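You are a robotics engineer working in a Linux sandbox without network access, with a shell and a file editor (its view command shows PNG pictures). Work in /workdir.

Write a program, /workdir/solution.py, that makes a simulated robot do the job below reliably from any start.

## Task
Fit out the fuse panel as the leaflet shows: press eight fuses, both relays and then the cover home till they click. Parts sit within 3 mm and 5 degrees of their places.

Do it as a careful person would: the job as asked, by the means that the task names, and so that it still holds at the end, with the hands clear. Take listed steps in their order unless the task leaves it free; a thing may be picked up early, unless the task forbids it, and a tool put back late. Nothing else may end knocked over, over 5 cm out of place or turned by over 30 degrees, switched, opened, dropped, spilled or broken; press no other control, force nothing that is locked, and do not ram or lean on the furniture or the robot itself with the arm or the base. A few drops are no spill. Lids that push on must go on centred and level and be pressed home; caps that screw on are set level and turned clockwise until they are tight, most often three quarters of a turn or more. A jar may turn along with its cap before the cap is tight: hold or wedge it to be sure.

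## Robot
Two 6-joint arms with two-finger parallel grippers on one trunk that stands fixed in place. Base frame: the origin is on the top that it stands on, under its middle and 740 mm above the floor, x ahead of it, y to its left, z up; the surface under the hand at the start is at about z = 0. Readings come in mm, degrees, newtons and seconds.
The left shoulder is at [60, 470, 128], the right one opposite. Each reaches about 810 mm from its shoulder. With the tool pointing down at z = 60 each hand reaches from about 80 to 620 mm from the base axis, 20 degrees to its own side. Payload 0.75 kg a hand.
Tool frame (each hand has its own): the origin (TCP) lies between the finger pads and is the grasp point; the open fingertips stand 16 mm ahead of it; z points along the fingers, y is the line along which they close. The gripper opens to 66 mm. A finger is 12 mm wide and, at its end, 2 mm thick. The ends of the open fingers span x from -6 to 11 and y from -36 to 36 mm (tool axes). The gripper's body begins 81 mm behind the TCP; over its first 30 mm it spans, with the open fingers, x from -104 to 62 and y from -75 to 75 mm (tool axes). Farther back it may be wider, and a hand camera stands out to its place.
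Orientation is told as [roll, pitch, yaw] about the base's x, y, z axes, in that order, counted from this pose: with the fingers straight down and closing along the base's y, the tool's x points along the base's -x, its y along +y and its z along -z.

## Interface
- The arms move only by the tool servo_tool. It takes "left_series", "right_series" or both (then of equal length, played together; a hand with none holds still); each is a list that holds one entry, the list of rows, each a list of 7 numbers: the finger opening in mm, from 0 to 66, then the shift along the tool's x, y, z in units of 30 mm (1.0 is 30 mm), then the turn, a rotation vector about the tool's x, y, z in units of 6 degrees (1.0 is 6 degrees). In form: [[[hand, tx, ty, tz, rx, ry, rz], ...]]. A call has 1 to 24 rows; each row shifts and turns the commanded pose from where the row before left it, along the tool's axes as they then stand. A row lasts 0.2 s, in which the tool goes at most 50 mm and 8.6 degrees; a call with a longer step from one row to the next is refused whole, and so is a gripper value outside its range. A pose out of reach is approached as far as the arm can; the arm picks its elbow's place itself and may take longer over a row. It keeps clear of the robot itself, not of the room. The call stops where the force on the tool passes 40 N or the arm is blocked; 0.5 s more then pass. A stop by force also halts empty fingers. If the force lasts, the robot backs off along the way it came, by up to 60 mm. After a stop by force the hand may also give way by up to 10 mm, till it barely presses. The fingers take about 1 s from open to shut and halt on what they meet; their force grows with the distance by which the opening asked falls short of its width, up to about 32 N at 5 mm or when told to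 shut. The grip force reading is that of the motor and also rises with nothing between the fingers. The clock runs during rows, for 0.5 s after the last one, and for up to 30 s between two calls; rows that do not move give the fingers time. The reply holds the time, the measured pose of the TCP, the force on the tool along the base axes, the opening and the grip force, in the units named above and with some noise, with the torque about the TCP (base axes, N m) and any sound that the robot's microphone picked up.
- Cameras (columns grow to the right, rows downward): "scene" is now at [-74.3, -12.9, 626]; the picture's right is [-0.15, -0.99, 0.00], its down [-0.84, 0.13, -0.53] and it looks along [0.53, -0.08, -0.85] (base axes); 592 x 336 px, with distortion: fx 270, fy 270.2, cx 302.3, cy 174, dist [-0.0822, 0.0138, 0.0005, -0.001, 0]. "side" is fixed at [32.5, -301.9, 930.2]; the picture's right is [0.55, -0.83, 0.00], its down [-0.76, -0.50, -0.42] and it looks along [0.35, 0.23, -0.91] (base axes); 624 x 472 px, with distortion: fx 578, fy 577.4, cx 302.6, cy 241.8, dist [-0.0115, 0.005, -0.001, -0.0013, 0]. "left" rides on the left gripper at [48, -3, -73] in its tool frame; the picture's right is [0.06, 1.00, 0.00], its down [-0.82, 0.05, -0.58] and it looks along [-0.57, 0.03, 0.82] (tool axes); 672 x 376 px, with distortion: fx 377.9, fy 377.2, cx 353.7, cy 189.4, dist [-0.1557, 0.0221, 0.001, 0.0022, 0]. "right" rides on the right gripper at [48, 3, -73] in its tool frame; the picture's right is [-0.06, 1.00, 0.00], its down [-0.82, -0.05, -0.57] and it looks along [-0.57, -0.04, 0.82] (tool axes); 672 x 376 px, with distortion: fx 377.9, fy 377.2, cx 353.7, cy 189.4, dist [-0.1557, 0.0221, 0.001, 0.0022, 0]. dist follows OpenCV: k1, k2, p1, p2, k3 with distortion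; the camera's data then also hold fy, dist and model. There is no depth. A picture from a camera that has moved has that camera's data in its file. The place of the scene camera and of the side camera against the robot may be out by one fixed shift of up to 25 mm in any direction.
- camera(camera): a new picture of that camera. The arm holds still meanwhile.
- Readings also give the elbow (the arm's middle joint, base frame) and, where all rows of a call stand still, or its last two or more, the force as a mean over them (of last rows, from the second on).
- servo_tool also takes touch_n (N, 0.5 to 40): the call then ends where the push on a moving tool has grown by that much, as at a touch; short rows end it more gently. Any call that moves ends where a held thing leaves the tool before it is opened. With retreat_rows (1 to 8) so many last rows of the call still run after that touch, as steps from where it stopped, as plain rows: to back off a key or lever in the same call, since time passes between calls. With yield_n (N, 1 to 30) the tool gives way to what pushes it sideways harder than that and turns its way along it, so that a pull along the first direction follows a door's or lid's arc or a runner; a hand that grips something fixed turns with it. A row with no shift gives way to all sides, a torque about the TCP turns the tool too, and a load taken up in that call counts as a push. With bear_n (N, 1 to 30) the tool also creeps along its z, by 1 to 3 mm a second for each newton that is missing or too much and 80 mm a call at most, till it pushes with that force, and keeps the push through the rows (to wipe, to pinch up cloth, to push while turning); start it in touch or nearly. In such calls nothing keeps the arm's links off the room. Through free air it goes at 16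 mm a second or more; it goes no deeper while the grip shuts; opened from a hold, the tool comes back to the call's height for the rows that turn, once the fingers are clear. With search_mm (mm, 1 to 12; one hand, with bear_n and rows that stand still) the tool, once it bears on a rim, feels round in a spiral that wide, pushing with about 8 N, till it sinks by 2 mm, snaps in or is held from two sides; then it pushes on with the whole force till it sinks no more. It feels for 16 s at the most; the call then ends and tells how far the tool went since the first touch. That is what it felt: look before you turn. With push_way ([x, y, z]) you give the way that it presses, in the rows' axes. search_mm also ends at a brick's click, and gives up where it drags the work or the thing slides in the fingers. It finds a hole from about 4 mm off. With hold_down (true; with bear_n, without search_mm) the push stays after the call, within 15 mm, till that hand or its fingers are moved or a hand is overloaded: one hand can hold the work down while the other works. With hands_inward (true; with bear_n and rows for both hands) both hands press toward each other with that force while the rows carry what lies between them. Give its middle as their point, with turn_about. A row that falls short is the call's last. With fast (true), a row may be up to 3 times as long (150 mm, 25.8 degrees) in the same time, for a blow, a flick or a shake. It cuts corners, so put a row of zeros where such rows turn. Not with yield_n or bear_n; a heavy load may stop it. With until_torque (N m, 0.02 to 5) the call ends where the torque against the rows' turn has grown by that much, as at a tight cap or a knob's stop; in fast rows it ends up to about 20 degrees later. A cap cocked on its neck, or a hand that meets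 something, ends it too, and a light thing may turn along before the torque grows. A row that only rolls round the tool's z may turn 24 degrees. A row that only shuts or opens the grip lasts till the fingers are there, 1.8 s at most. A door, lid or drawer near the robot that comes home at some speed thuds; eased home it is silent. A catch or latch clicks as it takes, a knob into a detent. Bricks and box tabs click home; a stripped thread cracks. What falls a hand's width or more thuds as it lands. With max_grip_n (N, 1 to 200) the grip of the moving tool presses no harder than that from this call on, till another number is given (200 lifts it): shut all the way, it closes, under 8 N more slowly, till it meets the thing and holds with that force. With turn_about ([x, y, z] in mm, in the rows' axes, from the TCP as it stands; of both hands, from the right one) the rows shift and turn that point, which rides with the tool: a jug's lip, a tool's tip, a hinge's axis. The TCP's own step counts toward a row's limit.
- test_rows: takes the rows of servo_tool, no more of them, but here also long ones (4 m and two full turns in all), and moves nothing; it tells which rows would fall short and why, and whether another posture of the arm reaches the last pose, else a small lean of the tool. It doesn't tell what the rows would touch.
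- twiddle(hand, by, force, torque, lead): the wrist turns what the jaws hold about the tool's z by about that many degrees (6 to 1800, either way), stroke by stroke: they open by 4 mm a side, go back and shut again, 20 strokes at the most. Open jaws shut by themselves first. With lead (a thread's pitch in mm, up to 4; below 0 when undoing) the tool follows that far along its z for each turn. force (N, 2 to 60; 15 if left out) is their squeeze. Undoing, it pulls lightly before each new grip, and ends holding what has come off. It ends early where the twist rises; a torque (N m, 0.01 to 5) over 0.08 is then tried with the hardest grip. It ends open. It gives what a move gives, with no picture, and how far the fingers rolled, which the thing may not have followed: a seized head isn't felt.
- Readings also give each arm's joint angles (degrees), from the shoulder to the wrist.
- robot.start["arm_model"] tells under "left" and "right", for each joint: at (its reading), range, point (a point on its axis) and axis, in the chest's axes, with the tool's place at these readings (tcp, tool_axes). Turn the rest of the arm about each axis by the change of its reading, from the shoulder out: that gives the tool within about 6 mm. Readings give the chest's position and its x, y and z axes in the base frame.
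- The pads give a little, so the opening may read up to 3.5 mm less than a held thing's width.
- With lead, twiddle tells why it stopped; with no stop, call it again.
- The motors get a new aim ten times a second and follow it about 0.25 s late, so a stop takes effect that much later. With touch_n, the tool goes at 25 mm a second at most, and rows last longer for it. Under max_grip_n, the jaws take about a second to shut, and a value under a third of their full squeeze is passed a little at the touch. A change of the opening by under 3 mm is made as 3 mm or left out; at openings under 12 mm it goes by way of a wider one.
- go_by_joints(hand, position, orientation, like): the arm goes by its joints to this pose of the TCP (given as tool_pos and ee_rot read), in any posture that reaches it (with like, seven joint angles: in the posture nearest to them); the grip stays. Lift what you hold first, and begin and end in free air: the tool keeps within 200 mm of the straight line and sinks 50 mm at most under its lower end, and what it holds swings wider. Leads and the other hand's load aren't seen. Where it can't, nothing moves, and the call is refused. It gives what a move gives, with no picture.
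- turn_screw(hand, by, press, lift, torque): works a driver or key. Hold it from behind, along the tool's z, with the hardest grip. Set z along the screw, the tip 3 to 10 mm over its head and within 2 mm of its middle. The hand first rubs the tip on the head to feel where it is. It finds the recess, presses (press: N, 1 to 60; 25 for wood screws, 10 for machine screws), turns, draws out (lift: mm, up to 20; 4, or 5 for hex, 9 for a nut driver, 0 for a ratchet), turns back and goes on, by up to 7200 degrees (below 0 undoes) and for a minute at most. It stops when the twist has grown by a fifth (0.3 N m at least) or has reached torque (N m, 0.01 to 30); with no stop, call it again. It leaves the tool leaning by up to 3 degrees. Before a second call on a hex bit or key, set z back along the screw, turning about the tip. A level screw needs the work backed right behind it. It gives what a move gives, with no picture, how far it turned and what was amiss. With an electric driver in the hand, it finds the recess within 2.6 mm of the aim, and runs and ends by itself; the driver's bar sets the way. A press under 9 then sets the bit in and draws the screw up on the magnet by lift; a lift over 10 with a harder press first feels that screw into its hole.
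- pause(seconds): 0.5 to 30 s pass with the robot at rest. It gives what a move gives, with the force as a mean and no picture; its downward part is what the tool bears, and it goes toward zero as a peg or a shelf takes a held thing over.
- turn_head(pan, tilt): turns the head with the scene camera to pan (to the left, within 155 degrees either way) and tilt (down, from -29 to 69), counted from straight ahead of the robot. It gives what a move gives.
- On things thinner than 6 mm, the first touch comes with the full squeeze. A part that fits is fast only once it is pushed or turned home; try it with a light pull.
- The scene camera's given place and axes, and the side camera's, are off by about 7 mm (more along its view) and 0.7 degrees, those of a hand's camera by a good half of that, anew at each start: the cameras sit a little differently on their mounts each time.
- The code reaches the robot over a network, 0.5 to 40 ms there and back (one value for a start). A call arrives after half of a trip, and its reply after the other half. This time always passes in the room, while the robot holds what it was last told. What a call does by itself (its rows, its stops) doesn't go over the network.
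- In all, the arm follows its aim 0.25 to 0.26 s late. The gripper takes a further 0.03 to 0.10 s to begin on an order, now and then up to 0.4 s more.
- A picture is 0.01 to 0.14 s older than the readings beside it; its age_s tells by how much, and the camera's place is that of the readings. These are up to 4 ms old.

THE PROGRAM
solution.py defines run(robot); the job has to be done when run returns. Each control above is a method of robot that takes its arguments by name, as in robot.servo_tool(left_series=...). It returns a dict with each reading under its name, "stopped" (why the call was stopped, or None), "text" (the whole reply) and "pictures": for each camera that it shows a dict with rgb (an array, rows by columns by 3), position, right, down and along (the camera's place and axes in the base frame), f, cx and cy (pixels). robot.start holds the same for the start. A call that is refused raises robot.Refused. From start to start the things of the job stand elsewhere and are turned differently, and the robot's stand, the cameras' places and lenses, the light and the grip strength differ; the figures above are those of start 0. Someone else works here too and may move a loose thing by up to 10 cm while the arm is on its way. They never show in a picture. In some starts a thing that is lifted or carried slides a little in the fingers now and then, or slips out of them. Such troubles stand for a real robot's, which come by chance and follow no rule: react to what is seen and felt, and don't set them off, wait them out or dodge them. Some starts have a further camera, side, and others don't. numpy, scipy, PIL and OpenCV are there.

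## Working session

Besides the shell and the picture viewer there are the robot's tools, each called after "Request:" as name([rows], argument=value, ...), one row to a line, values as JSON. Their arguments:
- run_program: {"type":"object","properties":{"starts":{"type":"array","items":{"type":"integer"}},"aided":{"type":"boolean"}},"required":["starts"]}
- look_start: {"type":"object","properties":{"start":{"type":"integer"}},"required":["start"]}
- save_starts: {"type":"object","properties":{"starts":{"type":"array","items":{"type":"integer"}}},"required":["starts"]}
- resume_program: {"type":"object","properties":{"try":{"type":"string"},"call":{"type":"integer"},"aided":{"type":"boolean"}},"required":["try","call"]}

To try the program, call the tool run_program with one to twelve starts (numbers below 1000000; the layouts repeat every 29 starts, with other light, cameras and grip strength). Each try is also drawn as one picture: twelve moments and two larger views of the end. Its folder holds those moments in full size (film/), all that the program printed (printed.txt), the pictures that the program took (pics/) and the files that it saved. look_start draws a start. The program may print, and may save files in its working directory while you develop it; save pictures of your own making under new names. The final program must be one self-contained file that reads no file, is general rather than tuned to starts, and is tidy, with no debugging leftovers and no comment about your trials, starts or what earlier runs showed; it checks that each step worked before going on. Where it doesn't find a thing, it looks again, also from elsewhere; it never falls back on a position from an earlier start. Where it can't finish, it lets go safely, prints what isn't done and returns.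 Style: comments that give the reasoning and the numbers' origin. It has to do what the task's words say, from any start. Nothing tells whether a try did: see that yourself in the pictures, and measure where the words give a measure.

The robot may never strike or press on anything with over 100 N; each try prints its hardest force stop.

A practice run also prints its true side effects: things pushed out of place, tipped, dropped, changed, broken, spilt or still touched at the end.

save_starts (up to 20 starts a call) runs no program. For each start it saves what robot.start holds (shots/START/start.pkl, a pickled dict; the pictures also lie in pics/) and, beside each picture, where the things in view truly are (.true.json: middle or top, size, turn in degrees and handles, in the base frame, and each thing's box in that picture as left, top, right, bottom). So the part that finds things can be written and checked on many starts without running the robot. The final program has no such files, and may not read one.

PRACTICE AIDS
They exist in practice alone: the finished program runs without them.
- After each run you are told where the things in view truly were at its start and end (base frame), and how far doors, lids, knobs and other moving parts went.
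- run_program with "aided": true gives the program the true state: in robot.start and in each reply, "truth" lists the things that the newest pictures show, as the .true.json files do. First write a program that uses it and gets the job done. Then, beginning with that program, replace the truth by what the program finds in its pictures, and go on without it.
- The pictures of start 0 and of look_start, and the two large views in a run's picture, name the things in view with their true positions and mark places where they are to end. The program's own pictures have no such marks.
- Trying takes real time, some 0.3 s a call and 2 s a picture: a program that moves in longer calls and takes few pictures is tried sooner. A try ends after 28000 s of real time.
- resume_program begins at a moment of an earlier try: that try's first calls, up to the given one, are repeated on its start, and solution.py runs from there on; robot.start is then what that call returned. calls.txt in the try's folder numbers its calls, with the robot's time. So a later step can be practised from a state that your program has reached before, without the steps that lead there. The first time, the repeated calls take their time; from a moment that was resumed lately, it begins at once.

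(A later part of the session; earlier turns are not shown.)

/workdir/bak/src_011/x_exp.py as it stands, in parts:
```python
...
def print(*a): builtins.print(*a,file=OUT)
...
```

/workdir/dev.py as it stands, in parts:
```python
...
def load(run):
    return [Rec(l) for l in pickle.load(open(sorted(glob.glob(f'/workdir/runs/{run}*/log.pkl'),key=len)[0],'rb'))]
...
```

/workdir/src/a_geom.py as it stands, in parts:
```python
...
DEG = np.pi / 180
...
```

```bash
cd /workdir && python3 - <<'E'
from dev import *
np.set_printoptions(precision=1,suppress=True,linewidth=200)
for l in load('044_start151'):
    if l['kind']=='mv' and 30<=l['t']<=80: print('%.1f'%l['t'],l['side'][0],l['hand'][:3,3].round(0),'z',l['hand'][:3,2].round(2)*100,'q',(l['q']/DEG).round(0),'lag',((l['aim']-l['q'])/DEG).round(1),l['F'])
E
cat src/e_arm.py
```

```text
30.0 l [-11.  28. 195.] z [ 35. -62. -70.] q [ -58.    7.   95.   -1.   35. -171.] lag [ 0.  -1.6 -0.7  0.4 -0.3 -1. ] [-0.1  0.1 -5.4]
30.7 l [-11.  27. 196.] z [ 35. -62. -70.] q [ -58.    7.   95.   -1.   35. -171.] lag [ 0.  -1.6 -0.8  0.4 -0.2 -1. ] [-1.  -1.  -4.5]
36.4 l [ 29. -19. 213.] z [ 46. -20. -87.] q [-65.  32.  48.  22.  78.  -8.] lag [ -5.4  19.9 -37.1  17.2  32.9 121.8] [-6.4 14.2 -6.1]
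40.5 l [ 10.  10. 206.] z [ 54.  17. -82.] q [-70.  52.  13.  39. 111. 113.] lag [-0.1 -0.2 -2.   0.5  0.5  0.5] [-2.2  5.3 -1. ]
41.3 l [ 10.  10. 208.] z [ 54.  16. -82.] q [-70.  51.  14.  39. 110. 113.] lag [-0.1  0.8 -3.5  0.8  1.2  1. ] [-1.8  4.3  0.6]
44.4 l [ 26.  73. 164.] z [  5.  19. -98.] q [-55.  51.  17.  12. 121.  72.] lag [  6.7 -34.9  59.1 -14.  -35.5 -25.7] [ 18.  -24.   13.8]
45.1 r [ -77. -472.  249.] z [  -1.   -0. -100.] q [ -0. -23. 106.  -0.  98.  -0.] lag [ 0.  -0.6 -0.5  0.   0.4  0.1] [ 0.5 -0.2  1.1]
45.9 r [ -77. -472.  249.] z [  -1.   -0. -100.] q [ -0. -23. 106.  -0.  98.  -0.] lag [ 0.   0.  -0.1 -0.   0.1 -0. ] [ 1.6 -0.1  2.9]
46.6 l [ 29.  71. 164.] z [  6.  18. -98.] q [-55.  52.  16.  12. 121.  72.] lag [ 0.  -0.7  1.6 -0.3 -0.2  0.2] [-1.7  3.  -5.4]
47.5 l [ 28.  70. 159.] z [  5.  18. -98.] q [-55.  53.  15.  12. 121.  72.] lag [-0.  -0.8  0.5  0.2 -0.2 -0.1] [ 1.3 -2.1  3.5]
50.3 l [ 18.  47. 119.] z [-15.   9. -98.] q [-53.  57.  14.  -2. 120.  17.] lag [   4.8  -10.4   18.6  -30.1  -21.3 -111.7] [-2.   3.1 -2.9]
51.0 r [ -77. -472.  248.] z [  -2.   -0. -100.] q [ -0. -23. 106.  -0.  98.  -0.] lag [-0.  -0.1 -0.2  0.   0.  -0. ] [-1.7  0.3 -1.3]
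51.8 r [ -77. -472.  248.] z [  -2.   -0. -100.] q [ -0. -23. 106.  -0.  98.  -0.] lag [ 0. -0. -0.  0. -0.  0.] [-0.4  0.4  2.4]
52.5 l [ 17.  48. 115.] z [-16.  10. -98.] q [-53.  58.  13.  -2. 121.  17.] lag [ 0.  -1.1  1.4 -0.  -1.   0.1] [ 0.4 -1.2 -2. ]
53.7 l [ 15.  51. 131.] z [-15.   9. -98.] q [-53.  55.  16.  -2. 120.  17.] lag [ 0.   0.1 -1.9 -0.1 -0.2  0.1] [  9.1 -14.    7. ]
54.6 l [ 14.  52. 107.] z [-18.  13. -97.] q [-53.  58.  15.  -2. 121.  17.] lag [ 0.  -3.1  1.1  0.  -0.8  0.2] [-1.1  0.7 -5.3]
56.3 l [ -4.  42. 103.] z [-20.  15. -97.] q [-55.  59.  15.  -3. 122.  -1.] lag [ -7.9 -13.8  18.6  -2.  -15.1 -59.5] [ 10.8 -16.    6.3]
57.1 r [ -77. -472.  247.] z [  -2.   -0. -100.] q [ -0. -23. 106.  -0.  98.  -0.] lag [-0.  -0.1 -0.1  0.  -0.  -0. ] [-2.4 -0.1 -0.9]
57.8 r [ -78. -472.  246.] z [  -2.   -0. -100.] q [ -0. -23. 106.  -0.  98.  -0.] lag [-0.   0.  -0.1  0.  -0.  -0. ] [-0.1  0.5  2.2]
58.6 l [ -3.  43. 101.] z [-20.  16. -97.] q [-55.  58.  17.  -2. 121.  -1.] lag [-0.1  0.7 -1.8 -0.1  0.8 -0. ] [ 12.2 -18.    6.7]
59.7 l [ -2.  43. 120.] z [-18.  13. -98.] q [-55.  57.  15.  -2. 122.  -1.] lag [-0.1 -0.1 -0.5 -0.1  0.2 -0.1] [  9.8 -15.    5.5]
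60.6 l [ -2.  43. 115.] z [-18.  14. -97.] q [-55.  58.  14.  -2. 122.  -1.] lag [-0.1 -0.9  0.8  0.  -0.5  0.1] [ 0.5 -0.5  2.5]
62.5 l [  8.  52. 100.] z [-13.  20. -97.] q [-55.  59.  14.   3. 122.  27.] lag [ -0.3 -13.6  17.5   7.3 -14.   43.8] [ 7.2 -8.2  4.5]
63.3 r [ -78. -472.  246.] z [  -3.   -0. -100.] q [ -0. -23. 107.  -0.  98.  -0.] lag [ 0.  -0.  -0.2  0.  -0.1  0. ] [-1.1 -0.8 -1.2]
64.0 r [ -79. -472.  245.] z [  -3.   -0. -100.] q [ -0. -23. 107.  -0.  98.  -0.] lag [-0.   0.  -0.1 -0.   0.  -0. ] [0.5 0.6 2.6]
64.8 l [ 8. 52. 98.] z [-14.  20. -97.] q [-55.  60.  14.   2. 122.  27.] lag [ 0.  -0.3  0.3  0.1 -0.3 -0. ] [ 7.1 -9.2  3.9]
65.9 l [  8.  50. 124.] z [-11.  15. -98.] q [-55.  55.  17.   2. 121.  27.] lag [-0.   1.7 -2.4  0.5  1.4  0.1] [  7.4 -12.    7.6]
66.8 l [  7.  51. 105.] z [-13.  19. -97.] q [-55.  59.  14.   2. 122.  27.] lag [ 0.  -3.4  2.6 -0.1 -1.6 -0.1] [ 12.  -16.6   5.9]
68.6 l [-21.  61. 120.] z [ -7.  17. -98.] q [-58.  41.  46.   4. 106.  22.] lag [ 0.1 -3.2  1.4  0.2 -1.2 -0.2] [  9.6 -16.1   2.2]
69.4 l [-20.  59. 124.] z [ -5.  16. -99.] q [-58.  40.  46.   4. 105.  22.] lag [ 0.1 -2.3  0.7  0.2 -0.  -0.1] [  9.6 -16.2   2.8]
75.4 l [ -3.  24. 196.] z [ 15. -68. -72.] q [ -51.   10.   89.  -24.   45. -130.] lag [ 0.5 -3.   2.  -1.6 -2.9 -6.9] [ 7.1 -7.7  1.5]
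76.4 l [ -3.  27. 200.] z [ 18. -70. -69.] q [ -51.    9.   92.  -25.   42. -137.] lag [ 0.4 -1.3 -0.5 -0.7  0.2  0.2] [ 6.7 -8.8  1.2]
77.1 l [ -3.  27. 201.] z [ 18. -70. -69.] q [ -51.    9.   92.  -25.   42. -137.] lag [ 0.4 -1.3 -0.5 -0.7  0.2  0.3] [ 6.4 -8.2  0.9]
79.7 l [-169.  107.  153.] z [-16. -54. -83.] q [ -60.   -7.  114.  -28.   54. -117.] lag [ 0.2 -0.9  0.3 -0.5 -0.4  0.7] [ 3.8 -5.  -0.4]


class Setback(Exception):
    """A step did not work out; the caller makes the arm safe, looks again and tries anew."""


OPEN = 66.0
FULL_GRIP, LIGHT_GRIP = 200, 8  # in N; held by two corners, a part squirts out of the full one
TIP_HALF = 5.0  # a finger ends in a straight edge 10 mm long, along the hand's x

# Outline of a finger, measured in the other hand's pictures: depth behind the tip, x from and to,
# and y of the inner and outer face beyond half the opening.
FINGER = np.array([(0, -5, 5, 0, 1.5), (25, -15, 13, 1.5, 13), (45, -23, 22, 3, 22), (65, -31, 34, 5, 24),
                   (85, -33, 34, 6, 24)])

# Joint stiffness in N mm per radian, from the force readings against the joints' lag.
STIFFNESS = vec(400, 150, 250, 100, 200, 50) * 1e3

# Friction lets a joint stand still while its aim turns round; this is a little under that angle.
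SLACK = vec(0.25, 1.0, 0.6, 0, 0, 0) * DEG


class Arm:
    """An arm with its camera. Its `hand` pose lies in the panel's frame, midway between the tips.

    The readings are off by some mm and degrees, so the hand is reckoned through a model that is
    fitted to views of the panel: base pose, an offset for each joint, and the camera's mount. The
    tips are then measured in the camera's own picture, which ties them to all that it sees.
    """

    def __init__(self, robot, side, room):
        self.robot, self.side, self.room = robot, side, room
        self.chain = Chain(robot.start["arm_model"][side], robot.start["chest position"])
        self.clicks = 0
        self.read(robot.start)
        self.given_mount = inv(self.chain.forward(self.q)) @ View(robot.start["pictures"][side]).given
        self.first_base = room.robot_base
        self.model = np.zeros(18)
        self.base, self.offsets, self.mount = self.unpack(self.model)
        self.tips = inv(self.given_mount) @ pose(place=16 * Z)  # the hand's pose as the camera sees it
        self.tips_doubt = 8.0
        self.trim = np.eye(4)  # what the last close look at the panel adds to the model
        self.sightings, self.brightest, self.grey = [], 0, 128
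        self.gap_aim, self.squeeze = OPEN, FULL_GRIP
        self.sag = np.zeros(6)  # how far the joints' aims have to lead just to bear the arm's weight
        self.unreached = []  # places that it failed to get to for a picture; it shuns its own links, for one
        self.held, self.load = None, np.zeros((0, 3))  # the thing in the fingers, and points on it in the hand's frame
        self.resume()

    # ---- model

    def unpack(self, model):
        return nudged(np.eye(4), model[:6]) @ self.first_base, model[6:12], nudged(self.given_mount, model[12:])

    def camera_at(self, q):
        return self.trim @ self.base @ self.chain.forward(q + self.offsets) @ self.mount

    def hand_at(self, q):
        return self.camera_at(q) @ self.tips

    def joints_for(self, hand):
        return self.chain.joints(inv(self.trim @ self.base) @ hand @ inv(self.mount @ self.tips)) - self.offsets

    @property
    def hand(self):
        return self.hand_at(self.q)

    def learn(self, view):
        """Fit the model anew, with one more view whose pose is known from the panel."""
        self.sightings.append((self.q, view.pose @ self.tips))
        # Doubts: the first guess of the panel on a level table, the joints' zeros, the mount.
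        doubt = np.r_[30, 30, 2, vec(0.2, 0.2, 4, 2, 2, 2, 2, 2, 2) * DEG, 6, 6, 6, vec(0.6, 0.6, 0.6) * DEG]
        scatter = np.repeat((0.5, 0.3 * DEG), 3)

        def residuals(model):
            base, offsets, mount = self.unpack(model)
            misses = [difference(seen, base @ self.chain.forward(q + offsets) @ mount @ self.tips) / scatter
                      for q, seen in self.sightings]
            return np.r_[np.ravel(misses), model / doubt]

        self.model = solve(residuals, self.model, doubt / 100, 4, 3 if len(self.sightings) > 4 else None)
        self.base, self.offsets, self.mount = self.unpack(self.model)

    # ---- seeing

    def framed(self, picture, gap):
        """A view of this hand's camera, with the fingers at that opening masked out."""
        view = View(picture)
        view.pose = self.camera_at(self.q)
        for way in (-1, 1):
            outline = np.array([[(x, way * (gap / 2 + y), -row[0]) for x in row[1:3] for y in row[3:]] for row in FINGER])
            for piece in zip(outline, outline[1:]):
                ahead = np.maximum(apply(self.tips, np.vstack(piece)), (-np.inf, -np.inf, 6))  # their roots lie beside the lens
                pixels = view.project(ahead, np.eye(4))
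                cv2.fillConvexPoly(view.clear, cv2.convexHull(pixels.round().astype(np.int32)), 0)
        margin = 2 * int(4 * self.tips_doubt) + 1  # a mm at the tips is four pixels
        view.clear = cv2.erode(view.clear, np.ones((margin, margin)))
        return view

    def look(self):
        reply = self.robot.camera(camera=self.side)
        self.listen(reply)
        view = self.framed(reply["pictures"][self.side], self.gap + (self.held is not None))
        if self.gap > OPEN - 1:
            self.brightest = np.maximum(self.brightest, view.rgb.mean(2))
        colour = self.room.table_colour(view)
        self.grey = self.grey if colour is None else colour
        view.tone = view.rgb / np.float32(self.grey)
        return view

    def find_tips(self, view):
        """Measure the open fingers' tips: they are what stayed dark in all pictures so far."""
        corners = []
        for way in (-1, 1):
            expected = view.project(apply(self.tips, (TIP_HALF, way * OPEN / 2, 0)), np.eye(4))
            window = expected + grid((-70, 70), (-70, 70), 0.25, 0)[..., :2]
            patch = cv2.GaussianBlur(read_at(self.brightest, window), (0, 0), 1.5)
            dark, light = np.percentile(patch, (8, 70))
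            labels, _ = ndimage.label(patch < (dark + light) / 2)
            finger = window[labels == np.bincount(labels[labels > 0], minlength=2).argmax()]
            if light < 1.5 * dark or not len(finger):
                return False
            corners.append(finger[np.argmax(finger @ vec(-way, -1))] + vec(-way, -1) * 0.4)  # blur rounds it off
        rays = view.rays(corners)
        depths, miss = np.linalg.lstsq(np.c_[-rays[0], rays[1]], OPEN * self.tips[:3, 1], rcond=None)[:2]
        found = pose(self.tips[:3, :3], depths @ rays / 2 - TIP_HALF * self.tips[:3, 0])
        if miss[0] > 1.5 ** 2 or norm(difference(self.tips, found)) > 20:
            return False
        self.sightings = [(q, seen @ inv(self.tips) @ found) for q, seen in self.sightings]
        self.tips, self.tips_doubt = found, 0.5
        return True

    # ---- moving

    def listen(self, reply):
        self.clicks += any(sound in str(reply.get("heard")) for sound in ("snap", "click"))

    def read(self, reply):
        self.listen(reply)
        axes = Rotation.from_euler("xyz", reply[self.side + "_ee_rot"], degrees=True).as_matrix()
        self.q = self.chain.joints(pose(axes @ pointing_down(), reply[self.side + "_tool_pos"]))
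        self.gap = reply[self.side + "_finger_gap"]
        self.force = np.array(reply[self.side + "_force"])
        self.reply = reply

    def resume(self):
        """Rows count from the robot's own aim, which a stop changes: set it to where the arm is."""
        tool = self.chain.forward(self.q)
        angles = Rotation.from_matrix(tool[:3, :3] @ pointing_down().T).as_euler("xyz", degrees=True)
        self.aim, self.slack = self.q, np.zeros(6)
        try:
            self.read(self.robot.go_by_joints(hand=self.side, position=tool[:3, 3].tolist(), orientation=angles.tolist(),
                                              like=self.reply[self.side + "_joint angles"]))
        except self.robot.Refused as refusal:
            print("The arm keeps its old aim, which is near:", refusal)

    def play(self, path, gap=None):
        """Go through a list of joint values, in as many rows as the servo's limits ask for."""
        self.gap_aim = self.gap_aim if gap is None else float(np.clip(gap, 0, OPEN))
        rows = []
        for goal in np.clip(np.reshape(path, (-1, 6)), self.chain.low, self.chain.high):
            count = 1
            while True:
                poses = [self.chain.forward(q) for q in np.linspace(self.aim, goal, count + 1)]
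                steps = np.array([difference(a, b) for a, b in zip(poses, poses[1:])])
                excess = max(norm(steps[:, :3]).max() / 40, norm(steps[:, 3:]).max() / (8.4 * DEG))
                if excess <= 1:
                    break
                count = max(count + 1, int(count * excess))
            rows += [[self.gap_aim, *(step[:3] / 30).tolist(), *(step[3:] / (6 * DEG)).tolist()] for step in steps]
            self.slack = np.clip(self.slack + goal - self.aim, -SLACK / 2, SLACK / 2)
            self.aim = goal
        for first in range(0, len(rows), 24):
            clicks = self.clicks
            self.read(self.robot.servo_tool(max_grip_n=self.squeeze, **{self.side + "_series": [rows[first:first + 24]]}))
            if self.reply["stopped"] or "out of reach" in self.reply["text"]:
                stopped, clicked, self.aim = self.reply["stopped"], self.clicks > clicks, self.q
                if clicked or not stopped:
                    self.resume()
                if clicked:  # it was the jolt of a part going home
                    return
                raise Setback(stopped or "the arm fell short")

    def rest(self, rows=1, gap=None):
        self.play([self.aim] * rows, gap)

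    def line(self, start, goal, pace=15.0):
        """Joint values along a straight way between two hand poses, `pace` mm a row."""
        step = difference(start, goal)
        count = int(np.ceil(max(norm(step[:3]) / pace, norm(step[3:]) / (4 * DEG), 1)))
        return [self.joints_for(nudged(start, step * k / count)) for k in range(1, count + 1)]

    def shift(self, by, pace=15.0, gap=None):
        aimed = self.hand_at(self.aim)
        self.play(self.line(aimed, shifted(aimed, by), pace), gap)

    def rise(self, height):
        """Go up, the first 20 mm by the shoulder alone.

        Told to go straight up, the elbow would start while the shoulder still takes up its slack.
        The hand would swerve by 7 mm, and tip over a part that stands between its fingers.
        """
        lever = norm((self.chain.forward(self.q)[:3, 3] - self.chain.shoulder)[:2])
        turn = vec(0, 20 / lever + SLACK[1] / 2 + self.slack[1], 0, 0, 0, 0)
        self.play(np.linspace(self.aim, self.aim - turn, 4)[1:])
        if height > 20:
            self.shift(Z * (height - 20))

    def relax(self):
        """Take the strain out of the joints, so that the hand does not jump when it comes free."""
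        self.play([self.q + self.sag])
        self.slack = np.zeros(6)

    def steer(self, goal):
        """Turn each joint by what it is off; one that turns round has its slack taken up as well."""
        hand = self.hand
        turn = rotvec(goal[:3, :3] @ hand[:3, :3].T)
        turn *= np.clip(1 - 0.4 * DEG / (norm(turn) + 1e-9), 0, 0.8)  # the servo is deaf to 0.4 degrees
        want = self.joints_for(pose(rot(turn) @ hand[:3, :3], goal[:3, 3])) - self.q
        take_up = (np.sign(want) * SLACK / 2 - self.slack) * np.clip(np.abs(want) / (0.08 * DEG), 0, 1)
        count = 1 + int(norm(goal[:3, 3] - hand[:3, 3]) / 10)
        self.play(np.linspace(self.aim + take_up, self.aim + take_up + want, count + 1)[1:])

    def sink(self, goal, within=0.6):
        """Come down onto a pose in shrinking steps, or onto what holds the hand up before.

        The shoulder's slack is over a centimetre in height, so fine moves only ever go down.
        """
        for count in range(15):
            miss = self.hand[:3, 3] - goal[:3, 3]
            astray = norm(miss[:2]) - within
            if miss[2] < 0.5 and (astray < 0 or miss[2] < -0.5):
                break
            # A long drop swerves, so the hand gets into line while it is still over the neighbours, 10 mm high.
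            keep = max(13 if miss[2] > 22 else min(0.3 * miss[2], 4), 2 * astray, min(6 * astray, 13) * (count < 6))
            drop = max(miss[2] - keep * (miss[2] > 1.5), 0)
            before = self.aim
            self.steer(shifted(goal, Z * (miss[2] - drop)))
            if self.force[2] > 8:  # friction alone reads under 6 N on the way down
                self.play([(before + self.aim) / 2])
                return
        self.sag = self.aim - self.q - self.slack

    def yielding(self, force, point):
        """How far to aim the joints ahead so that their springs push with `force` at `point`."""
        local = apply(inv(self.hand), point)
        slopes = [(apply(self.hand_at(self.q + d), local) - point) / 1e-4 for d in np.eye(6) * 1e-4]
        return np.array(slopes) @ force / STIFFNESS
```

```bash
cd /workdir && cat src/d_chain.py; cat src/q_job.py
```

```text
# ---------------------------------------------------------------- arms

class Chain:
    """One arm as waist, shoulder, elbow and a roll-pitch-roll wrist, with sizes from arm_model.

    Joint values are those of the right arm; the left one, its mirror image, counts three of them
    the other way round.
    """

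    def __init__(self, model, chest):
        used = [0, 1, 3, 4, 5, 6]
        points = np.array(model["point"])[used]
        mirror = np.sign(model["axis"][0][2])
        self.shoulder = points[1] + chest
        upper, fore = points[2] - points[1], points[4] - points[2]
        self.lengths = norm(upper), norm(fore), norm(model["tcp"] - points[4])
        self.crank = np.arccos(upper[2] / norm(upper)) * np.sign(upper[:2] @ fore[:2]) - model["at"][1] * DEG
        limits = np.array(model["range"])[used] * vec(mirror, 1, 1, mirror, 1, mirror)[:, None] * DEG
        self.low, self.high = limits.min(1), limits.max(1)
        # Turned 76.8 degrees inward the arm meets the robot's body (test_rows says so).
        self.low[0], self.high[0] = sorted(vec(-60, 76.6) * mirror * DEG)

    def elbow(self, q):
        return self.shoulder + rot(Z * q[0]) @ rot(Y * (q[1] + self.crank)) @ Z * self.lengths[0]

    def forward(self, q):
        fore = rot(Z * q[0]) @ rot(Y * (q[1] + q[2]))
        axes = fore @ rot(Z * q[3]) @ rot(Y * q[4]) @ rot(Z * q[5])
        return pose(axes, self.elbow(q) + fore[:, 2] * self.lengths[1] + axes[:, 2] * self.lengths[2])

    def joints(self, p):
        """Joint values with the elbow up and the wrist bent down; a wrist out of reach is pulled in."""
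        upper, fore, hand = self.lengths
        wrist = p[:3, 3] - p[:3, 2] * hand - self.shoulder
        span = min(norm(wrist), upper + fore - 1e-6)
        slope = np.arctan2(norm(wrist[:2]), wrist[2])
        at_shoulder = np.arccos(np.clip((upper ** 2 + span ** 2 - fore ** 2) / (2 * upper * span), -1, 1))
        at_wrist = np.arccos(np.clip((fore ** 2 + span ** 2 - upper ** 2) / (2 * fore * span), -1, 1))
        waist, lift = np.arctan2(wrist[1], wrist[0]), slope - at_shoulder - self.crank
        m = (rot(Z * waist) @ rot(Y * (slope + at_wrist))).T @ p[:3, :3]
        return vec(waist, lift, slope + at_wrist - lift, np.arctan2(m[1, 2], m[0, 2]),
                   np.arccos(np.clip(m[2, 2], -1, 1)), np.arctan2(m[2, 1], -m[2, 0]))

    def margin(self, q):
        """How far the joints are from their stops, a stretched elbow and a straight wrist.

        The waist counts threefold: it bears no weight, and a degree of it moves the hand a long way.
        """
        stops = np.minimum(q - self.low, self.high - q) * vec(3, 1, 1, 1, 1, 1)
        return min(stops.min(), q[2] - self.crank - 14 * DEG, q[4] - 15 * DEG)


# ---------------------------------------------------------------- the job

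TRIES = 12  # for each step


class Job:
    def __init__(self, robot):
        self.robot = robot
        self.room = Room(self.find_panel())
        self.arms = [Arm(robot, side, self.room) for side in ("right", "left")]
        self.inserting, self.cover_order = False, cycle((1, -1))

    def find_panel(self):
        picture = self.robot.start["pictures"]["scene"]
        for pan, tilt in ((0, 58), (-25, 52), (25, 52), (0, 45)):
            score, panel, _ = match_panel(View(picture), (150, 550), (-350, 350), np.arange(-30, 31, 3) * DEG)
            if score > 0.6:
                return panel
            self.robot.turn_head(pan=pan, tilt=tilt)
            picture = self.robot.camera(camera="scene")["pictures"]["scene"]
        raise Setback("the panel was not found")

    def get_ready(self, arm):
        TAG[0] = 'cal'  #D
        park_others(self.arms, arm, self.room)
        calibrate(arm, self.room)

    def measure_leaflet(self):
        room, views = self.room, []
        TAG[0] = 'leaflet'  #D
        for _ in range(2):
            view = close_look(self.arms, room, apply(room.leaflet, DRAWING).mean(0) + 30 * X, 300, views)
            views += [view] if view else []
            found = view and find_leaflet(views, room.leaflet)
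            dbg('leaflet', None if found is None else (found[:2, 3], yaw_of(found) / DEG))  #D
            if found is not None:
                room.leaflet = found
                break

    def find(self, name):
        """Look for what is lacking of that name: where it was last, then everywhere. One has to turn up."""
        arms, room, place = self.arms, self.room, self.room.last_seen.get(name)
        if place is not None:
            looks = [lambda: search(arms, room, place, 130, 260),  # it may have been moved by 10 cm
                     lambda: search_fallen(arms, room, name, place)]
            # From above, a cover that lies askew may pass for level: so the two looks take turns to go first.
            for look in looks[::next(self.cover_order) if name == "cover" else 1]:
                TAG[0] = 'search'  #D
                if room.lacks(name):
                    look()
        TAG[0] = 'search'  #D
        for distance in (300, 240):
            if room.lacks(name) or room.holder is None:
                search(arms, room, np.zeros(3), 900, distance)
        if not room.lacks(name):
            room.last_seen.pop(name, None)
        elif not room.loose(name):
            raise Setback(f"no {name} is to be seen")

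    def make_safe(self):
        """After a setback: lift the hands clear, and put down what they still hold."""
        room = self.room
        TAG[0] = 'safe'  #D
        for arm in self.arms:
            arm.trim = np.eye(4)
            if arm.held is not None:
                arm.rest(1, 0)
            if arm.held is not None and arm.gap < 1.5:
                room.lose(arm.held, arm.hand[:3, 3], "dropped")
                arm.held, arm.load = None, np.zeros((0, 3))
            if arm.held is None:
                arm.rest(1, max(arm.gap + 6, arm.gap_aim))
            if arm.hand[2, 3] < TRAVEL_HEIGHT:
                arm.rise(20)
            arm.play(raised(arm, arm.hand_at(arm.aim), min(arm.hand[2, 3] + 40, TRAVEL_HEIGHT + 30))[1:])
            arm.resume()
            if arm.held is COVER:
                places = (place for place in cover_places(room) if room.allows(arm, place @ inv(arm.in_hand), COVER_GAP, COVER))
                set_cover_down(arm, room, first_of(places, "no room to put the cover down"))
            elif arm.held is not None:
                part, gap = arm.held, opening(arm.gap, 5)
                puts = (laid_down(part.shape, arm.hand, arm.hand @ arm.in_hand, lying) for lying in open_places(room, part))
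                put = first_of((put for put in puts if room.allows(arm, put, gap, part)), "no room to put the part down")
                lay_down(self.arms, arm, room, put, gap)

    def move_one(self, parts, ways):
        """Lay one of the parts ready; failing that, carry or drag it into the open. Returns which."""
        room = self.room
        goals = [(part, stagings(arm, room, part, grip), True) for arm, grip in ways for part in parts]
        goals += [(part, islice(open_places(room, part), 0, None, 7), flat) for flat in (True, False) for part in parts]
        for part, places, flat in goals:
            plan = plan_fetch(nearest_first(self.arms, part.middle), room, part, list(islice(places, 60)), flat)
            if plan:
                dbg('fetch', part.name, part.middle, plan[0].side, 'gap', round(plan[2], 1), 'lean', round(np.arcsin(plan[1][2, 0]) / DEG), '->', plan[3][:3, 3])  #D
                fetch(self.arms, room, part, *plan)
                return part
        for part in parts:
            plan = plan_drag(nearest_first(self.arms, part.middle), room, part)
            if plan:
                dbg('DRAG', part.name, part.middle, plan[0].side, plan[1][:3, 2], plan[2])  #D
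                drag(self.arms, room, part, *plan)
                return part
        room.tried.clear()  # nothing new is left, so what has failed once gets another chance
        raise Setback("no way to pick the part up")

    def bring(self, name, ways):
        """Fetch a part of that name till one lies ready for one of the ways to take it: (part, arm, grip)."""
        room, moved = self.room, None
        for count in range(5):
            # One that has fallen on the plate is in the way, so it goes first.
            parts = [part for part in room.loose(name) if part.middle[2] > PLATE_TOP] or room.loose(name)
            for part, (arm, grip) in product(parts, ways):
                if lies_ready(arm, room, part, grip):
                    return part, arm, grip
            if count > 1:  # the first move may only have freed it, or toppled it any way round
                room.awkward.append(moved.middle)
            moved = self.move_one(parts, ways)
        raise Setback("the part does not come to lie as it should")

    def fill(self, name, x, y):
        arms, room, seat = self.arms, self.room, seat_of(shape_of(name), x, y)
        if any(part.home and norm((part.pose - seat)[:3, 3]) < 1 for part in room.parts):
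            return
        # A part that was lost while it went in may have stayed standing in the socket.
        lost_there, self.inserting = self.inserting and name in room.last_seen, False
        if lost_there and shows_seated(name, look_at_plate(arms, room, seat[:3, 3], 175), seat):
            del room.last_seen[name]
            room.parts.append(Part(name, seat))
            poke(arms, room, room.parts[-1])
            dbg('RESULT poked', name, x, y)  #D
        else:
            self.find(name)
            part, arm, grip = self.bring(name, fittings(arms, shape_of(name), seat))
            dbg('take', name, part.middle, arm.side, round(np.arcsin(-grip[2, 0]) / DEG))  #D
            park_others(arms, arm, room)
            take(arm, room, part, grip)
            self.inserting = True
            check_seated(arms, room, part, insert(arm, room, part, seat))
            self.inserting = False
            dbg('RESULT', name, x, y)  #D
        room.tried.clear()

    def review(self):
        """Before the cover goes on, look at all ten again: fitting one may have upset another."""
        for socket in SOCKETS:  # there is only something to do if the last look found a socket empty
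            self.fill(*socket)
        TAG[0] = 'review'  #D
        view = look_at_plate(self.arms, self.room, Z * PLATE_TOP, 200)
        dbg('review')  #D
        for part in [part for part in self.room.parts if part.home]:
            check_seated(self.arms, self.room, part, view)

    def close(self):
        room, arms = self.room, self.arms[::-1]
        self.find("cover")
        plan = plan_cover(arms, room, room.cover, COVER_SEATS)
        if plan is None:  # no one grip serves both here and on the panel: go by way of another place
            places = (place for place in cover_places(room) if plan_cover(arms, room, place, COVER_SEATS))
            plans = (plan_cover(arms, room, room.cover, [place]) for place in places)
            arm, grip, place = first_of(filter(None, plans), "no way to pick the cover up")
            take_cover(arms, arm, room, grip)
            set_cover_down(arm, room, place)
            plan = plan_cover(arms, room, room.cover, COVER_SEATS)
        arm, grip, seat = plan
        dbg('cover', arm.side, round(np.arcsin(grip[2, 0]) / DEG))  #D
        take_cover(arms, arm, room, grip)
        fit_on(arm, room, seat)
        dbg('RESULT cover'); arm.look()  #D

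    def withdraw(self):
        for arm in self.arms:
            park(arm, self.room)

    def persist(self, step, *args):
        """Try a step till it has worked, making the arms safe after each setback. Returns whether it has."""
        for attempt in range(TRIES):
            try:
                if attempt:
                    self.make_safe()
                step(*args)
                return True
            except (Setback, self.robot.Refused) as setback:
                print("Setback:", setback)
                dbg('SETBACK', setback)  #D
        return False


def first_of(options, why):
    for option in options:
        return option
    raise Setback(why)


def run(robot):
    try:
        job = Job(robot)
    except Setback as setback:
        print("Nothing is done:", setback)
        return
    steps = [(f"getting the {arm.side} arm ready", job.get_ready, arm) for arm in reversed(job.arms)]
    steps.append(("measuring the leaflet", job.measure_leaflet))
    steps += [(f"{name} at {x:.0f}, {y:.0f} mm from the panel's middle", job.fill, name, x, y) for name, x, y in SOCKETS]
    steps += [("checking the sockets", job.review), ("the cover", job.close)]
    while steps and job.persist(*steps[0][1:]):
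        steps.pop(0)
    if steps:
        job.persist(job.make_safe)
        print("Not done:", "; ".join(step[0] for step in steps))
    job.persist(job.withdraw)
```

```bash
cd /workdir && python3 - <<'E'
from dev import *
np.set_printoptions(precision=1,suppress=True,linewidth=200)
L=load('044_start148')
print(set(l['kind'] for l in L))
for l in L:
    if l['kind']=='mv' and (345<=l['t']<=356 or 1530<=l['t']<=1543): print('%.1f'%l['t'],l['side'][0],l['hand'][:3,3].round(1),'z',l['hand'][:3,2].round(2)*100,'q',(l['q']/DEG).round(0),'lag',((l['aim']-l['q'])/DEG).round(1),l['F'])
E
head -8 runs/044_start148/out.txt | cut -c1-200; cat src/x_log.py
```

```text
{'pic', 'mv'}
345.4 r [  99.9 -101.4  114.4] z [-11. -11. -99.] q [ 43.  49.  33.  -3. 107.  -1.] lag [-0.2 -0.1 -1.4  0.2  0.5  0. ] [-12.3 -10.9  -4. ]
350.9 r [  48.4 -303.7   46.6] z [  -0.   -0. -100.] q [ 26.  12. 109.  -3.  61.  88.] lag [-0.1  0.2 -0.3  0.2 -0.2 -0.4] [2.7 0.  4.2]
352.3 r [  53.5 -308.9   14.7] z [  -1.    0. -100.] q [ 24.  15. 111.  -3.  55.  85.] lag [-0.1  0.1  0.  -0.  -0.6 -0. ] [1.6 1.7 3.6]
353.0 r [  53.5 -308.9    5.2] z [  -1.    0. -100.] q [ 24.  16. 111.  -3.  54.  85.] lag [-0.2  0.   0.1 -0.1 -0.6 -0. ] [1.3 1.  3.4]
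353.8 r [  54.1 -309.     4.7] z [  -0.    0. -100.] q [ 24.  16. 111.  -3.  53.  85.] lag [-0.2  0.3  0.3 -0.  -0.8 -0.2] [ 0.8  0.9 10.7]
354.5 r [  54.1 -309.     4.7] z [  -0.    0. -100.] q [ 24.  16. 111.  -3.  53.  85.] lag [-0.2  0.2  0.2 -0.  -0.6 -0. ] [ 1.4  1.6 10.9]
1532.4 r [-21.3  10.8  98.9] z [ 68.   2. -73.] q [ 75.  30.  80. -48.  64. -85.] lag [-0.1 -1.9 -0.8 -0.2  0.2 -0.1] [ 1.2  0.1 -4.9]
1537.9 r [83.4 -5.4 43.9] z [ -1.  20. -98.] q [ 48.  47.  51.   6.  74. -12.] lag [ 0.  -0.6  0.2  0.1 -0.5 -0.4] [2.5 3.2 3.2]
1539.1 r [86.  -0.5 16.6] z [ -1.  21. -98.] q [ 48.  49.  52.   6.  70. -14.] lag [-0.2 -0.1 -0.7  0.1  0.2 -0.3] [1.9 1.8 3.7]
1539.8 r [86.5 -0.7 11. ] z [ -1.  20. -98.] q [ 48.  50.  52.   7.  70. -14.] lag [-0.3 -0.4 -0.5  0.1 -0.4 -0.5] [-10.  -10.7   1.8]
1540.6 r [86.8 -0.4 10.9] z [ -1.  20. -98.] q [ 48.  50.  51.   7.  70. -14.] lag [-0.4 -0.2 -0.3 -0.  -0.7 -0.6] [-8.8 -9.5  5.7]
1541.3 r [89.1  1.4 10.9] z [ -1.  21. -98.] q [ 47.  50.  51.   7.  69. -14.] lag [-0.5  0.1  0.  -0.1 -0.3 -0.5] [-1.7 -0.2  8.5]
1542.0 r [89.2  1.4 10.9] z [ -1.  21. -98.] q [ 47.  50.  51.   7.  70. -15.] lag [-0.4 -0.1 -0.1 -0.2 -0.1 -0.3] [-2.9 -1.3  6.4]
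54 tips True [ 2.86  0.28 16.01] res [0.89 1.82 0.54 0.19 0.67 0.28] [ 0.95 -0.28  0.83 -0.18  3.29  1.93]
113 tips True [-0.81  0.89 15.39] res [1.   0.42 0.79 0.47 0.58 0.59] [-0.54 -0.36  0.2   2.34 -0.53 -1.71]
118 leaflet (array([176.25,   3.22]), np.float64(0.11322683300541231))
186 search [0. 0. 0.] 900 17
186 holder [   3.2 -201.4]
199   cover [  8.67 195.14] 174.84619422450137 0.9916666666666667
209   examine yellow 1 True [84.69 -4.65  2.46] [0. 0. 1.] 0.87 0.34
213   examine yellow 2 True [84.46 -3.69  2.46] [0. 0. 1.] 0.81 0.85

import pickle,time,builtins
LOG=[]; TAG=['']; OUT=open('out.txt','w',buffering=1); NOW=[0]
np.set_printoptions(precision=2,suppress=True,linewidth=200)
def dbg(*a): builtins.print('%.0f'%NOW[0],*a,file=OUT)
_read,_look,_learn,_tips=Arm.read,Arm.look,Arm.learn,Arm.find_tips
def rd(R,r):
    _read(R,r); NOW[0]=r['time_s']
    if r.get('heard'): dbg('heard',r['heard'])
    if r.get('stopped'): dbg('STOPPED',r['stopped'][:80])
    if hasattr(R,'trim'): LOG.append(dict(kind='mv',side=R.side,tag=TAG[0],q=R.q,aim=R.aim,hand=R.hand,aimed=R.hand_at(R.aim),F=R.force,gap=R.gap,t=r['time_s']))
def lk(R):
    v=_look(R); d={k:x for k,x in v.__dict__.items() if k in('focal','middle','dist','given','pose')}
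    d['grey']=R.grey; d['rgb']=cv2.imencode('.png',v.rgb.astype(np.uint8))[1]; d['clear']=cv2.imencode('.png',v.clear.astype(np.uint8))[1]
    LOG.append(dict(kind='pic',side=R.side,tag=TAG[0],view=d,q=R.q,hand=R.hand,tips=R.tips,gap=R.gap,t=NOW[0])); return v
def ln(R,v):
    d=difference(R.hand,v.pose@R.tips); _learn(R,v)
    [l for l in LOG if l['kind']=='pic'][-1]['fitted']=v.pose
def tp(R,v):
    ok=_tips(R,v); dbg('tips',ok,(R.mount@R.tips)[:3,3],'res',np.abs([difference(R.hand_at(q),s)/np.repeat((1,DEG),3) for q,s in R.sightings]).max(0),R.model[6:12]/DEG); return ok
Arm.read,Arm.look,Arm.learn,Arm.find_tips=rd,lk,ln,tp
def note(**k): [l for l in LOG if l['kind']=='pic'][-1].update(k)
def snap(arm):
    a={k:v for k,v in arm.__dict__.items() if k not in('robot','room','reply','brightest','chain','held')}; a['chain']=dict(arm.chain.__dict__); room=arm.room
    a['held']='cover' if arm.held is COVER else None if arm.held is None else room.parts.index(arm.held)
    r={k:v for k,v in room.__dict__.items() if k!='parts'}; r['parts']=[(p.name,p.pose,p.home) for p in room.parts]
    return pickle.loads(pickle.dumps((a,r)))
_travel=travel
def travel(arm,room,goal,gap=None):
    s=snap(arm)
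    try: _travel(arm,room,goal,gap)
    except Setback as e:
        if 'no free' in str(e): LOG.append(dict(kind='noway',t=NOW[0],snap=s,goal=goal))
        raise
_run=run
def run(robot):
    try: _run(robot)
    except Exception:
        import traceback; dbg(traceback.format_exc()); raise
    finally: pickle.dump(LOG,open('log.pkl','wb')); dbg('END cpu',round(time.process_time()))
TRUTH=[[]]; _listen=Arm.listen
def ls(R,r):
    _listen(R,r); TRUTH[0]=r.get('truth') or TRUTH[0]
Arm.listen=ls
def true_at(x,y):
    """offset and tilt of whatever truly stands in the socket x,y"""
    py=min((-10,-60,-110,-160),key=lambda c:abs(c+ROOM[0].robot_base[1,3]))
    T=[(vec(*t['centre'])-(355+x,py+y,46 if y==-68 else 58 if x==0 else 40),t) for t in TRUTH[0]]
    T=[(d,t) for d,t in T if norm(d[:2])<10 and -5<d[2]<25 and (('cover' in t['name'])==(x==0))]
    return None if not T else (T[0][0],T[0][1]['tilt'],abs(T[0][1]['yaw'])-90,T[0][1]['name'].split()[0])
ROOM=[None]; SEAT=[None]; _insert=insert; _rd2=Arm.read
def insert(arm,room,part,seat):
    ROOM[0]=room; SEAT[0]=seat[:2,3]
    try: return _insert(arm,room,part,seat)
    finally: SEAT[0]=None
def rd2(R,r):
    _rd2(R,r)
    if SEAT[0] is not None and true_at(*SEAT[0]): dbg('     true',*true_at(*SEAT[0])[:3],'hand',R.hand[:3,3],'roll %.1f'%(np.arcsin(R.hand[2,1])/DEG),'gap',R.gap)
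Arm.read=rd2
_withdraw=Job.withdraw
def wd(job):
    _withdraw(job); ROOM[0]=job.room; TRUTH[0]=job.robot.camera(camera='scene').get('truth')
    if not TRUTH[0]: return
    bad=[]; worst=[0,0]
    for n,x,y in SOCKETS+[('clear',0,0)]:
        t=true_at(x,y); dbg('FINAL',n,x,y,t)
        if t is None or t[3]!=n or norm(t[0])>2.5 or t[1]>4 or abs(t[2])>4: bad.append((n,x,y,t))
        else: worst=np.maximum(worst,(norm(t[0]),t[1]))
    print('VERDICT',bad or 'ok',worst)
Job.withdraw=wd
```

```bash
cd /workdir && sed -n 44,125p runs/044_start148/out.txt | cut -c1-150
```

```text
444   gap 17.8
445   refit lift [0.9] [-1.61  0.01  1.22 -0.23  0.18 -0.15]
445   grip [4.34 0.   2.28] [2.89 0.01 3.25]
453   fix 3 [ 0.27  0.97  2.37 -0.26  0.11  0.1 ]
455      true [-1.  0. 24.] 1 0.0 hand [ 26.47 -25.58  66.62] roll 0.0 gap 17.8
456      true [ 0.  0. 23.] 1 0.0 hand [ 27.77 -26.46  65.25] roll -0.1 gap 17.8
457      true [-1. -1. 21.] 1 0.0 hand [ 26.84 -27.1   63.83] roll -0.3 gap 17.8
458      true [-1. -1. 19.] 1 0.0 hand [ 26.48 -27.12  61.06] roll -0.4 gap 17.8
458      true [-1. -1. 17.] 1 0.0 hand [ 26.6  -26.93  59.67] roll -0.3 gap 17.8
458   fix 3 [ 0.83  1.27 -0.6  -0.39 -0.01  0.23]
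458   head 0.98 [-0.07  0.16]
459      true [-1.  0. 14.] 1 0.0 hand [ 26.66 -27.22  57.05] roll 0.2 gap 17.8
459   down 12.2 [-0.15 -0.2 ] 10.5 [-3.6 -9.5  0.6]
460      true [-1.  1. 14.] 1 0.0 hand [ 26.91 -26.47  56.97] roll -0.2 gap 17.8
460   down 8.6 [0.09 0.52] 10.5 [0.3 2.2 2.9]
460      true [-1.  0. 12.] 1 0.0 hand [ 26.65 -27.22  55.29] roll -0.2 gap 17.8
460   down 8.5 [-0.17 -0.22] 8.8 [-0.4  2.   3.7]
461      true [-1.  0.  9.] 1 0.0 hand [ 26.78 -27.25  52.81] roll -0.3 gap 17.8
461   down 6.8 [-0.04 -0.26] 6.3 [-0.3  2.4  2.4]
462      true [0. 0. 8.] 2 0.0 hand [ 26.99 -27.51  51.22] roll -0.3 gap 17.8
462   down 4.3 [ 0.16 -0.52] 4.7 [0.1 1.4 3.7]
463      true [0. 0. 6.] 2 0.0 hand [ 26.9  -27.37  49.12] roll -0.1 gap 17.8
463   down 2.7 [ 0.08 -0.37] 2.6 [-4.1 -8.2  4. ]
463      true [0. 0. 6.] 2 0.0 hand [ 26.93 -27.19  48.83] roll -0.1 gap 17.8
463   down 0.6 [ 0.1  -0.19] 2.3 [-2.8 -6.4  5.2]
464      true [0. 1. 5.] 3 0.0 hand [ 27.   -26.73  48.24] roll -0.1 gap 17.8
464   down 0.3 [0.16 0.27] 1.8 [-4.5 -5.3  7.9]
465      true [0. 1. 5.] 3 0.0 hand [ 26.92 -26.35  48.05] roll -0.2 gap 17.8
465   down -0.3 [0.08 0.64] 1.6 [-3.2 -2.6 10.4]
466      true [0. 1. 4.] 3 0.0 hand [ 27.16 -26.19  47.2 ] roll -0.2 gap 17.8
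466   press 3 [ 27.16 -26.19  47.2 ] [-4.1 -4.5 13.7] 17.8
466      true [0. 1. 2.] 3 0.0 hand [ 27.17 -26.26  45.5 ] roll 0.1 gap 17.8
466   press 6 [ 27.17 -26.26  45.5 ] [-3.9 -7.2 17.1] 17.8
467      true [0. 1. 2.] 3 0.0 hand [ 27.33 -26.48  45.09] roll 0.1 gap 17.8
467   press 9 [ 27.33 -26.48  45.09] [-4.5 -6.4 20.7] 17.8
468      true [0. 1. 2.] 3 0.0 hand [ 27.36 -26.49  45.1 ] roll 0.2 gap 17.8
468   press 12 [ 27.36 -26.49  45.1 ] [ -8.5 -10.7  25.1] 17.8
468      true [0. 1. 2.] 3 0.0 hand [ 27.36 -26.49  45.1 ] roll 0.2 gap 17.8
468   press 15 [ 27.36 -26.49  45.1 ] [ -6.  -11.7  30.4] 17.8
469      true [0. 1. 2.] 3 0.0 hand [ 27.35 -26.51  44.99] roll 0.2 gap 17.8
469   MISSED -1.4626899960985327 [] [0. 0. 0.]
471      true [0. 1. 6.] 3 0.0 hand [ 27.3  -26.49  49.08] roll -0.5 gap 17.8
471   fix 2 [ 0.32  0.78  0.12 -0.6   0.05  0.55]
471   head 0.98 [-0.32  0.22]
472      true [ 0.  4. 17.] 4 1.0 hand [ 28.52 -24.61  60.18] roll -1.1 gap 17.8
472   down 0.7 [1.58 2.34] 13.8 [ 3.5  8.9 -2.3]
472      true [-2.  2. 13.] 2 2.0 hand [ 26.27 -26.81  56.53] roll -0.3 gap 17.8
472   down 11.7 [-0.63  0.21] 10.1 [ 3.5 11.  -2.7]
473      true [-2.  2. 13.] 3 1.0 hand [ 26.26 -26.54  56.43] roll -0.6 gap 17.8
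473   down 8.0 [-0.64  0.46] 10.0 [-0.2  3.9  1.3]
474      true [-2.  2. 12.] 3 1.0 hand [ 26.37 -26.86  55.55] roll -0.7 gap 17.8
474   down 7.9 [-0.53  0.14] 9.1 [0.1 1.9 1.7]
474      true [ 0.  1. 12.] 3 1.0 hand [ 27.95 -27.82  55.46] roll -0.7 gap 17.8
474   down 7.1 [ 1.04 -0.84] 9.0 [-2.1 -1.4  2.1]
475      true [-2.  2.  8.] 2 1.0 hand [ 26.37 -26.67  51.74] roll -0.4 gap 17.8
475   down 7.0 [-0.53  0.34] 5.3 [-1.3 -9.7  0.5]
476      true [-1.  2.  8.] 3 1.0 hand [ 26.6  -26.81  51.25] roll -0.5 gap 17.8
476   down 3.3 [-0.3   0.19] 4.8 [-0.3  1.6  2.8]
477      true [-1.  2.  6.] 3 1.0 hand [ 26.42 -27.03  49.46] roll -0.5 gap 17.8
477   down 2.8 [-0.49 -0.03] 3.0 [0.4 1.4 3.4]
477      true [0. 1. 6.] 3 1.0 hand [ 27.65 -27.07  48.89] roll -0.6 gap 17.8
477   down 1.0 [ 0.75 -0.07] 2.4 [-1.1  0.3  6.8]
478      true [0. 1. 6.] 3 1.0 hand [ 27.44 -27.11  48.72] roll -0.6 gap 17.8
478   press 3 [ 27.44 -27.11  48.72] [-3.5 -2.4 10.7] 17.8
479      true [0. 1. 5.] 3 2.0 hand [ 27.47 -27.13  48.72] roll -0.5 gap 17.8
479   press 6 [ 27.47 -27.13  48.72] [-2.6 -2.3 17.8] 17.8
480      true [0. 1. 5.] 3 1.0 hand [ 27.6  -27.15  48.63] roll -0.6 gap 17.8
480   press 9 [ 27.6  -27.15  48.63] [-5.5 -6.6 21.6] 17.8
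480      true [0. 1. 2.] 2 1.0 hand [ 28.21 -27.78  45.25] roll -0.4 gap 17.8
480   press 12 [ 28.21 -27.78  45.25] [-2.2  0.  23.2] 17.8
481      true [0. 1. 2.] 1 2.0 hand [ 28.13 -27.8   45.26] roll 0.1 gap 17.8
481   press 15 [ 28.13 -27.8   45.26] [-4.1 -2.8 28.6] 17.8
482      true [0. 1. 2.] 1 2.0 hand [ 28.13 -27.81  45.36] roll 0.1 gap 17.8
482   press 18 [ 28.13 -27.81  45.36] [-4.1 -5.2 30.6] 17.8
483      true [0. 1. 2.] 1 2.0 hand [ 28.16 -27.83  45.37] roll 0.2 gap 17.8
483   press 21 [ 28.16 -27.83  45.37] [-6.  -6.1 36.2] 17.8
484      true [0. 1. 2.] 1 2.0 hand [ 28.16 -27.73  45.17] roll 0.1 gap 17.8
484   MISSED -1.2614973488606012 [] [0. 0. 0.]
488      true [-2.  3. 22.] 2 1.0 hand [ 26.67 -25.76  64.58] roll -0.7 gap 17.8
489      true [-1.  1. 20.] 2 1.0 hand [ 27.45 -27.58  63.4 ] roll -0.7 gap 17.8
490      true [-1.  0. 18.] 2 1.0 hand [ 27.57 -28.21  61.22] roll -0.6 gap 17.8
490      true [-2.  2. 16.] 1 1.0 hand [ 26.51 -26.03  58.89] roll -0.3 gap 17.8
```

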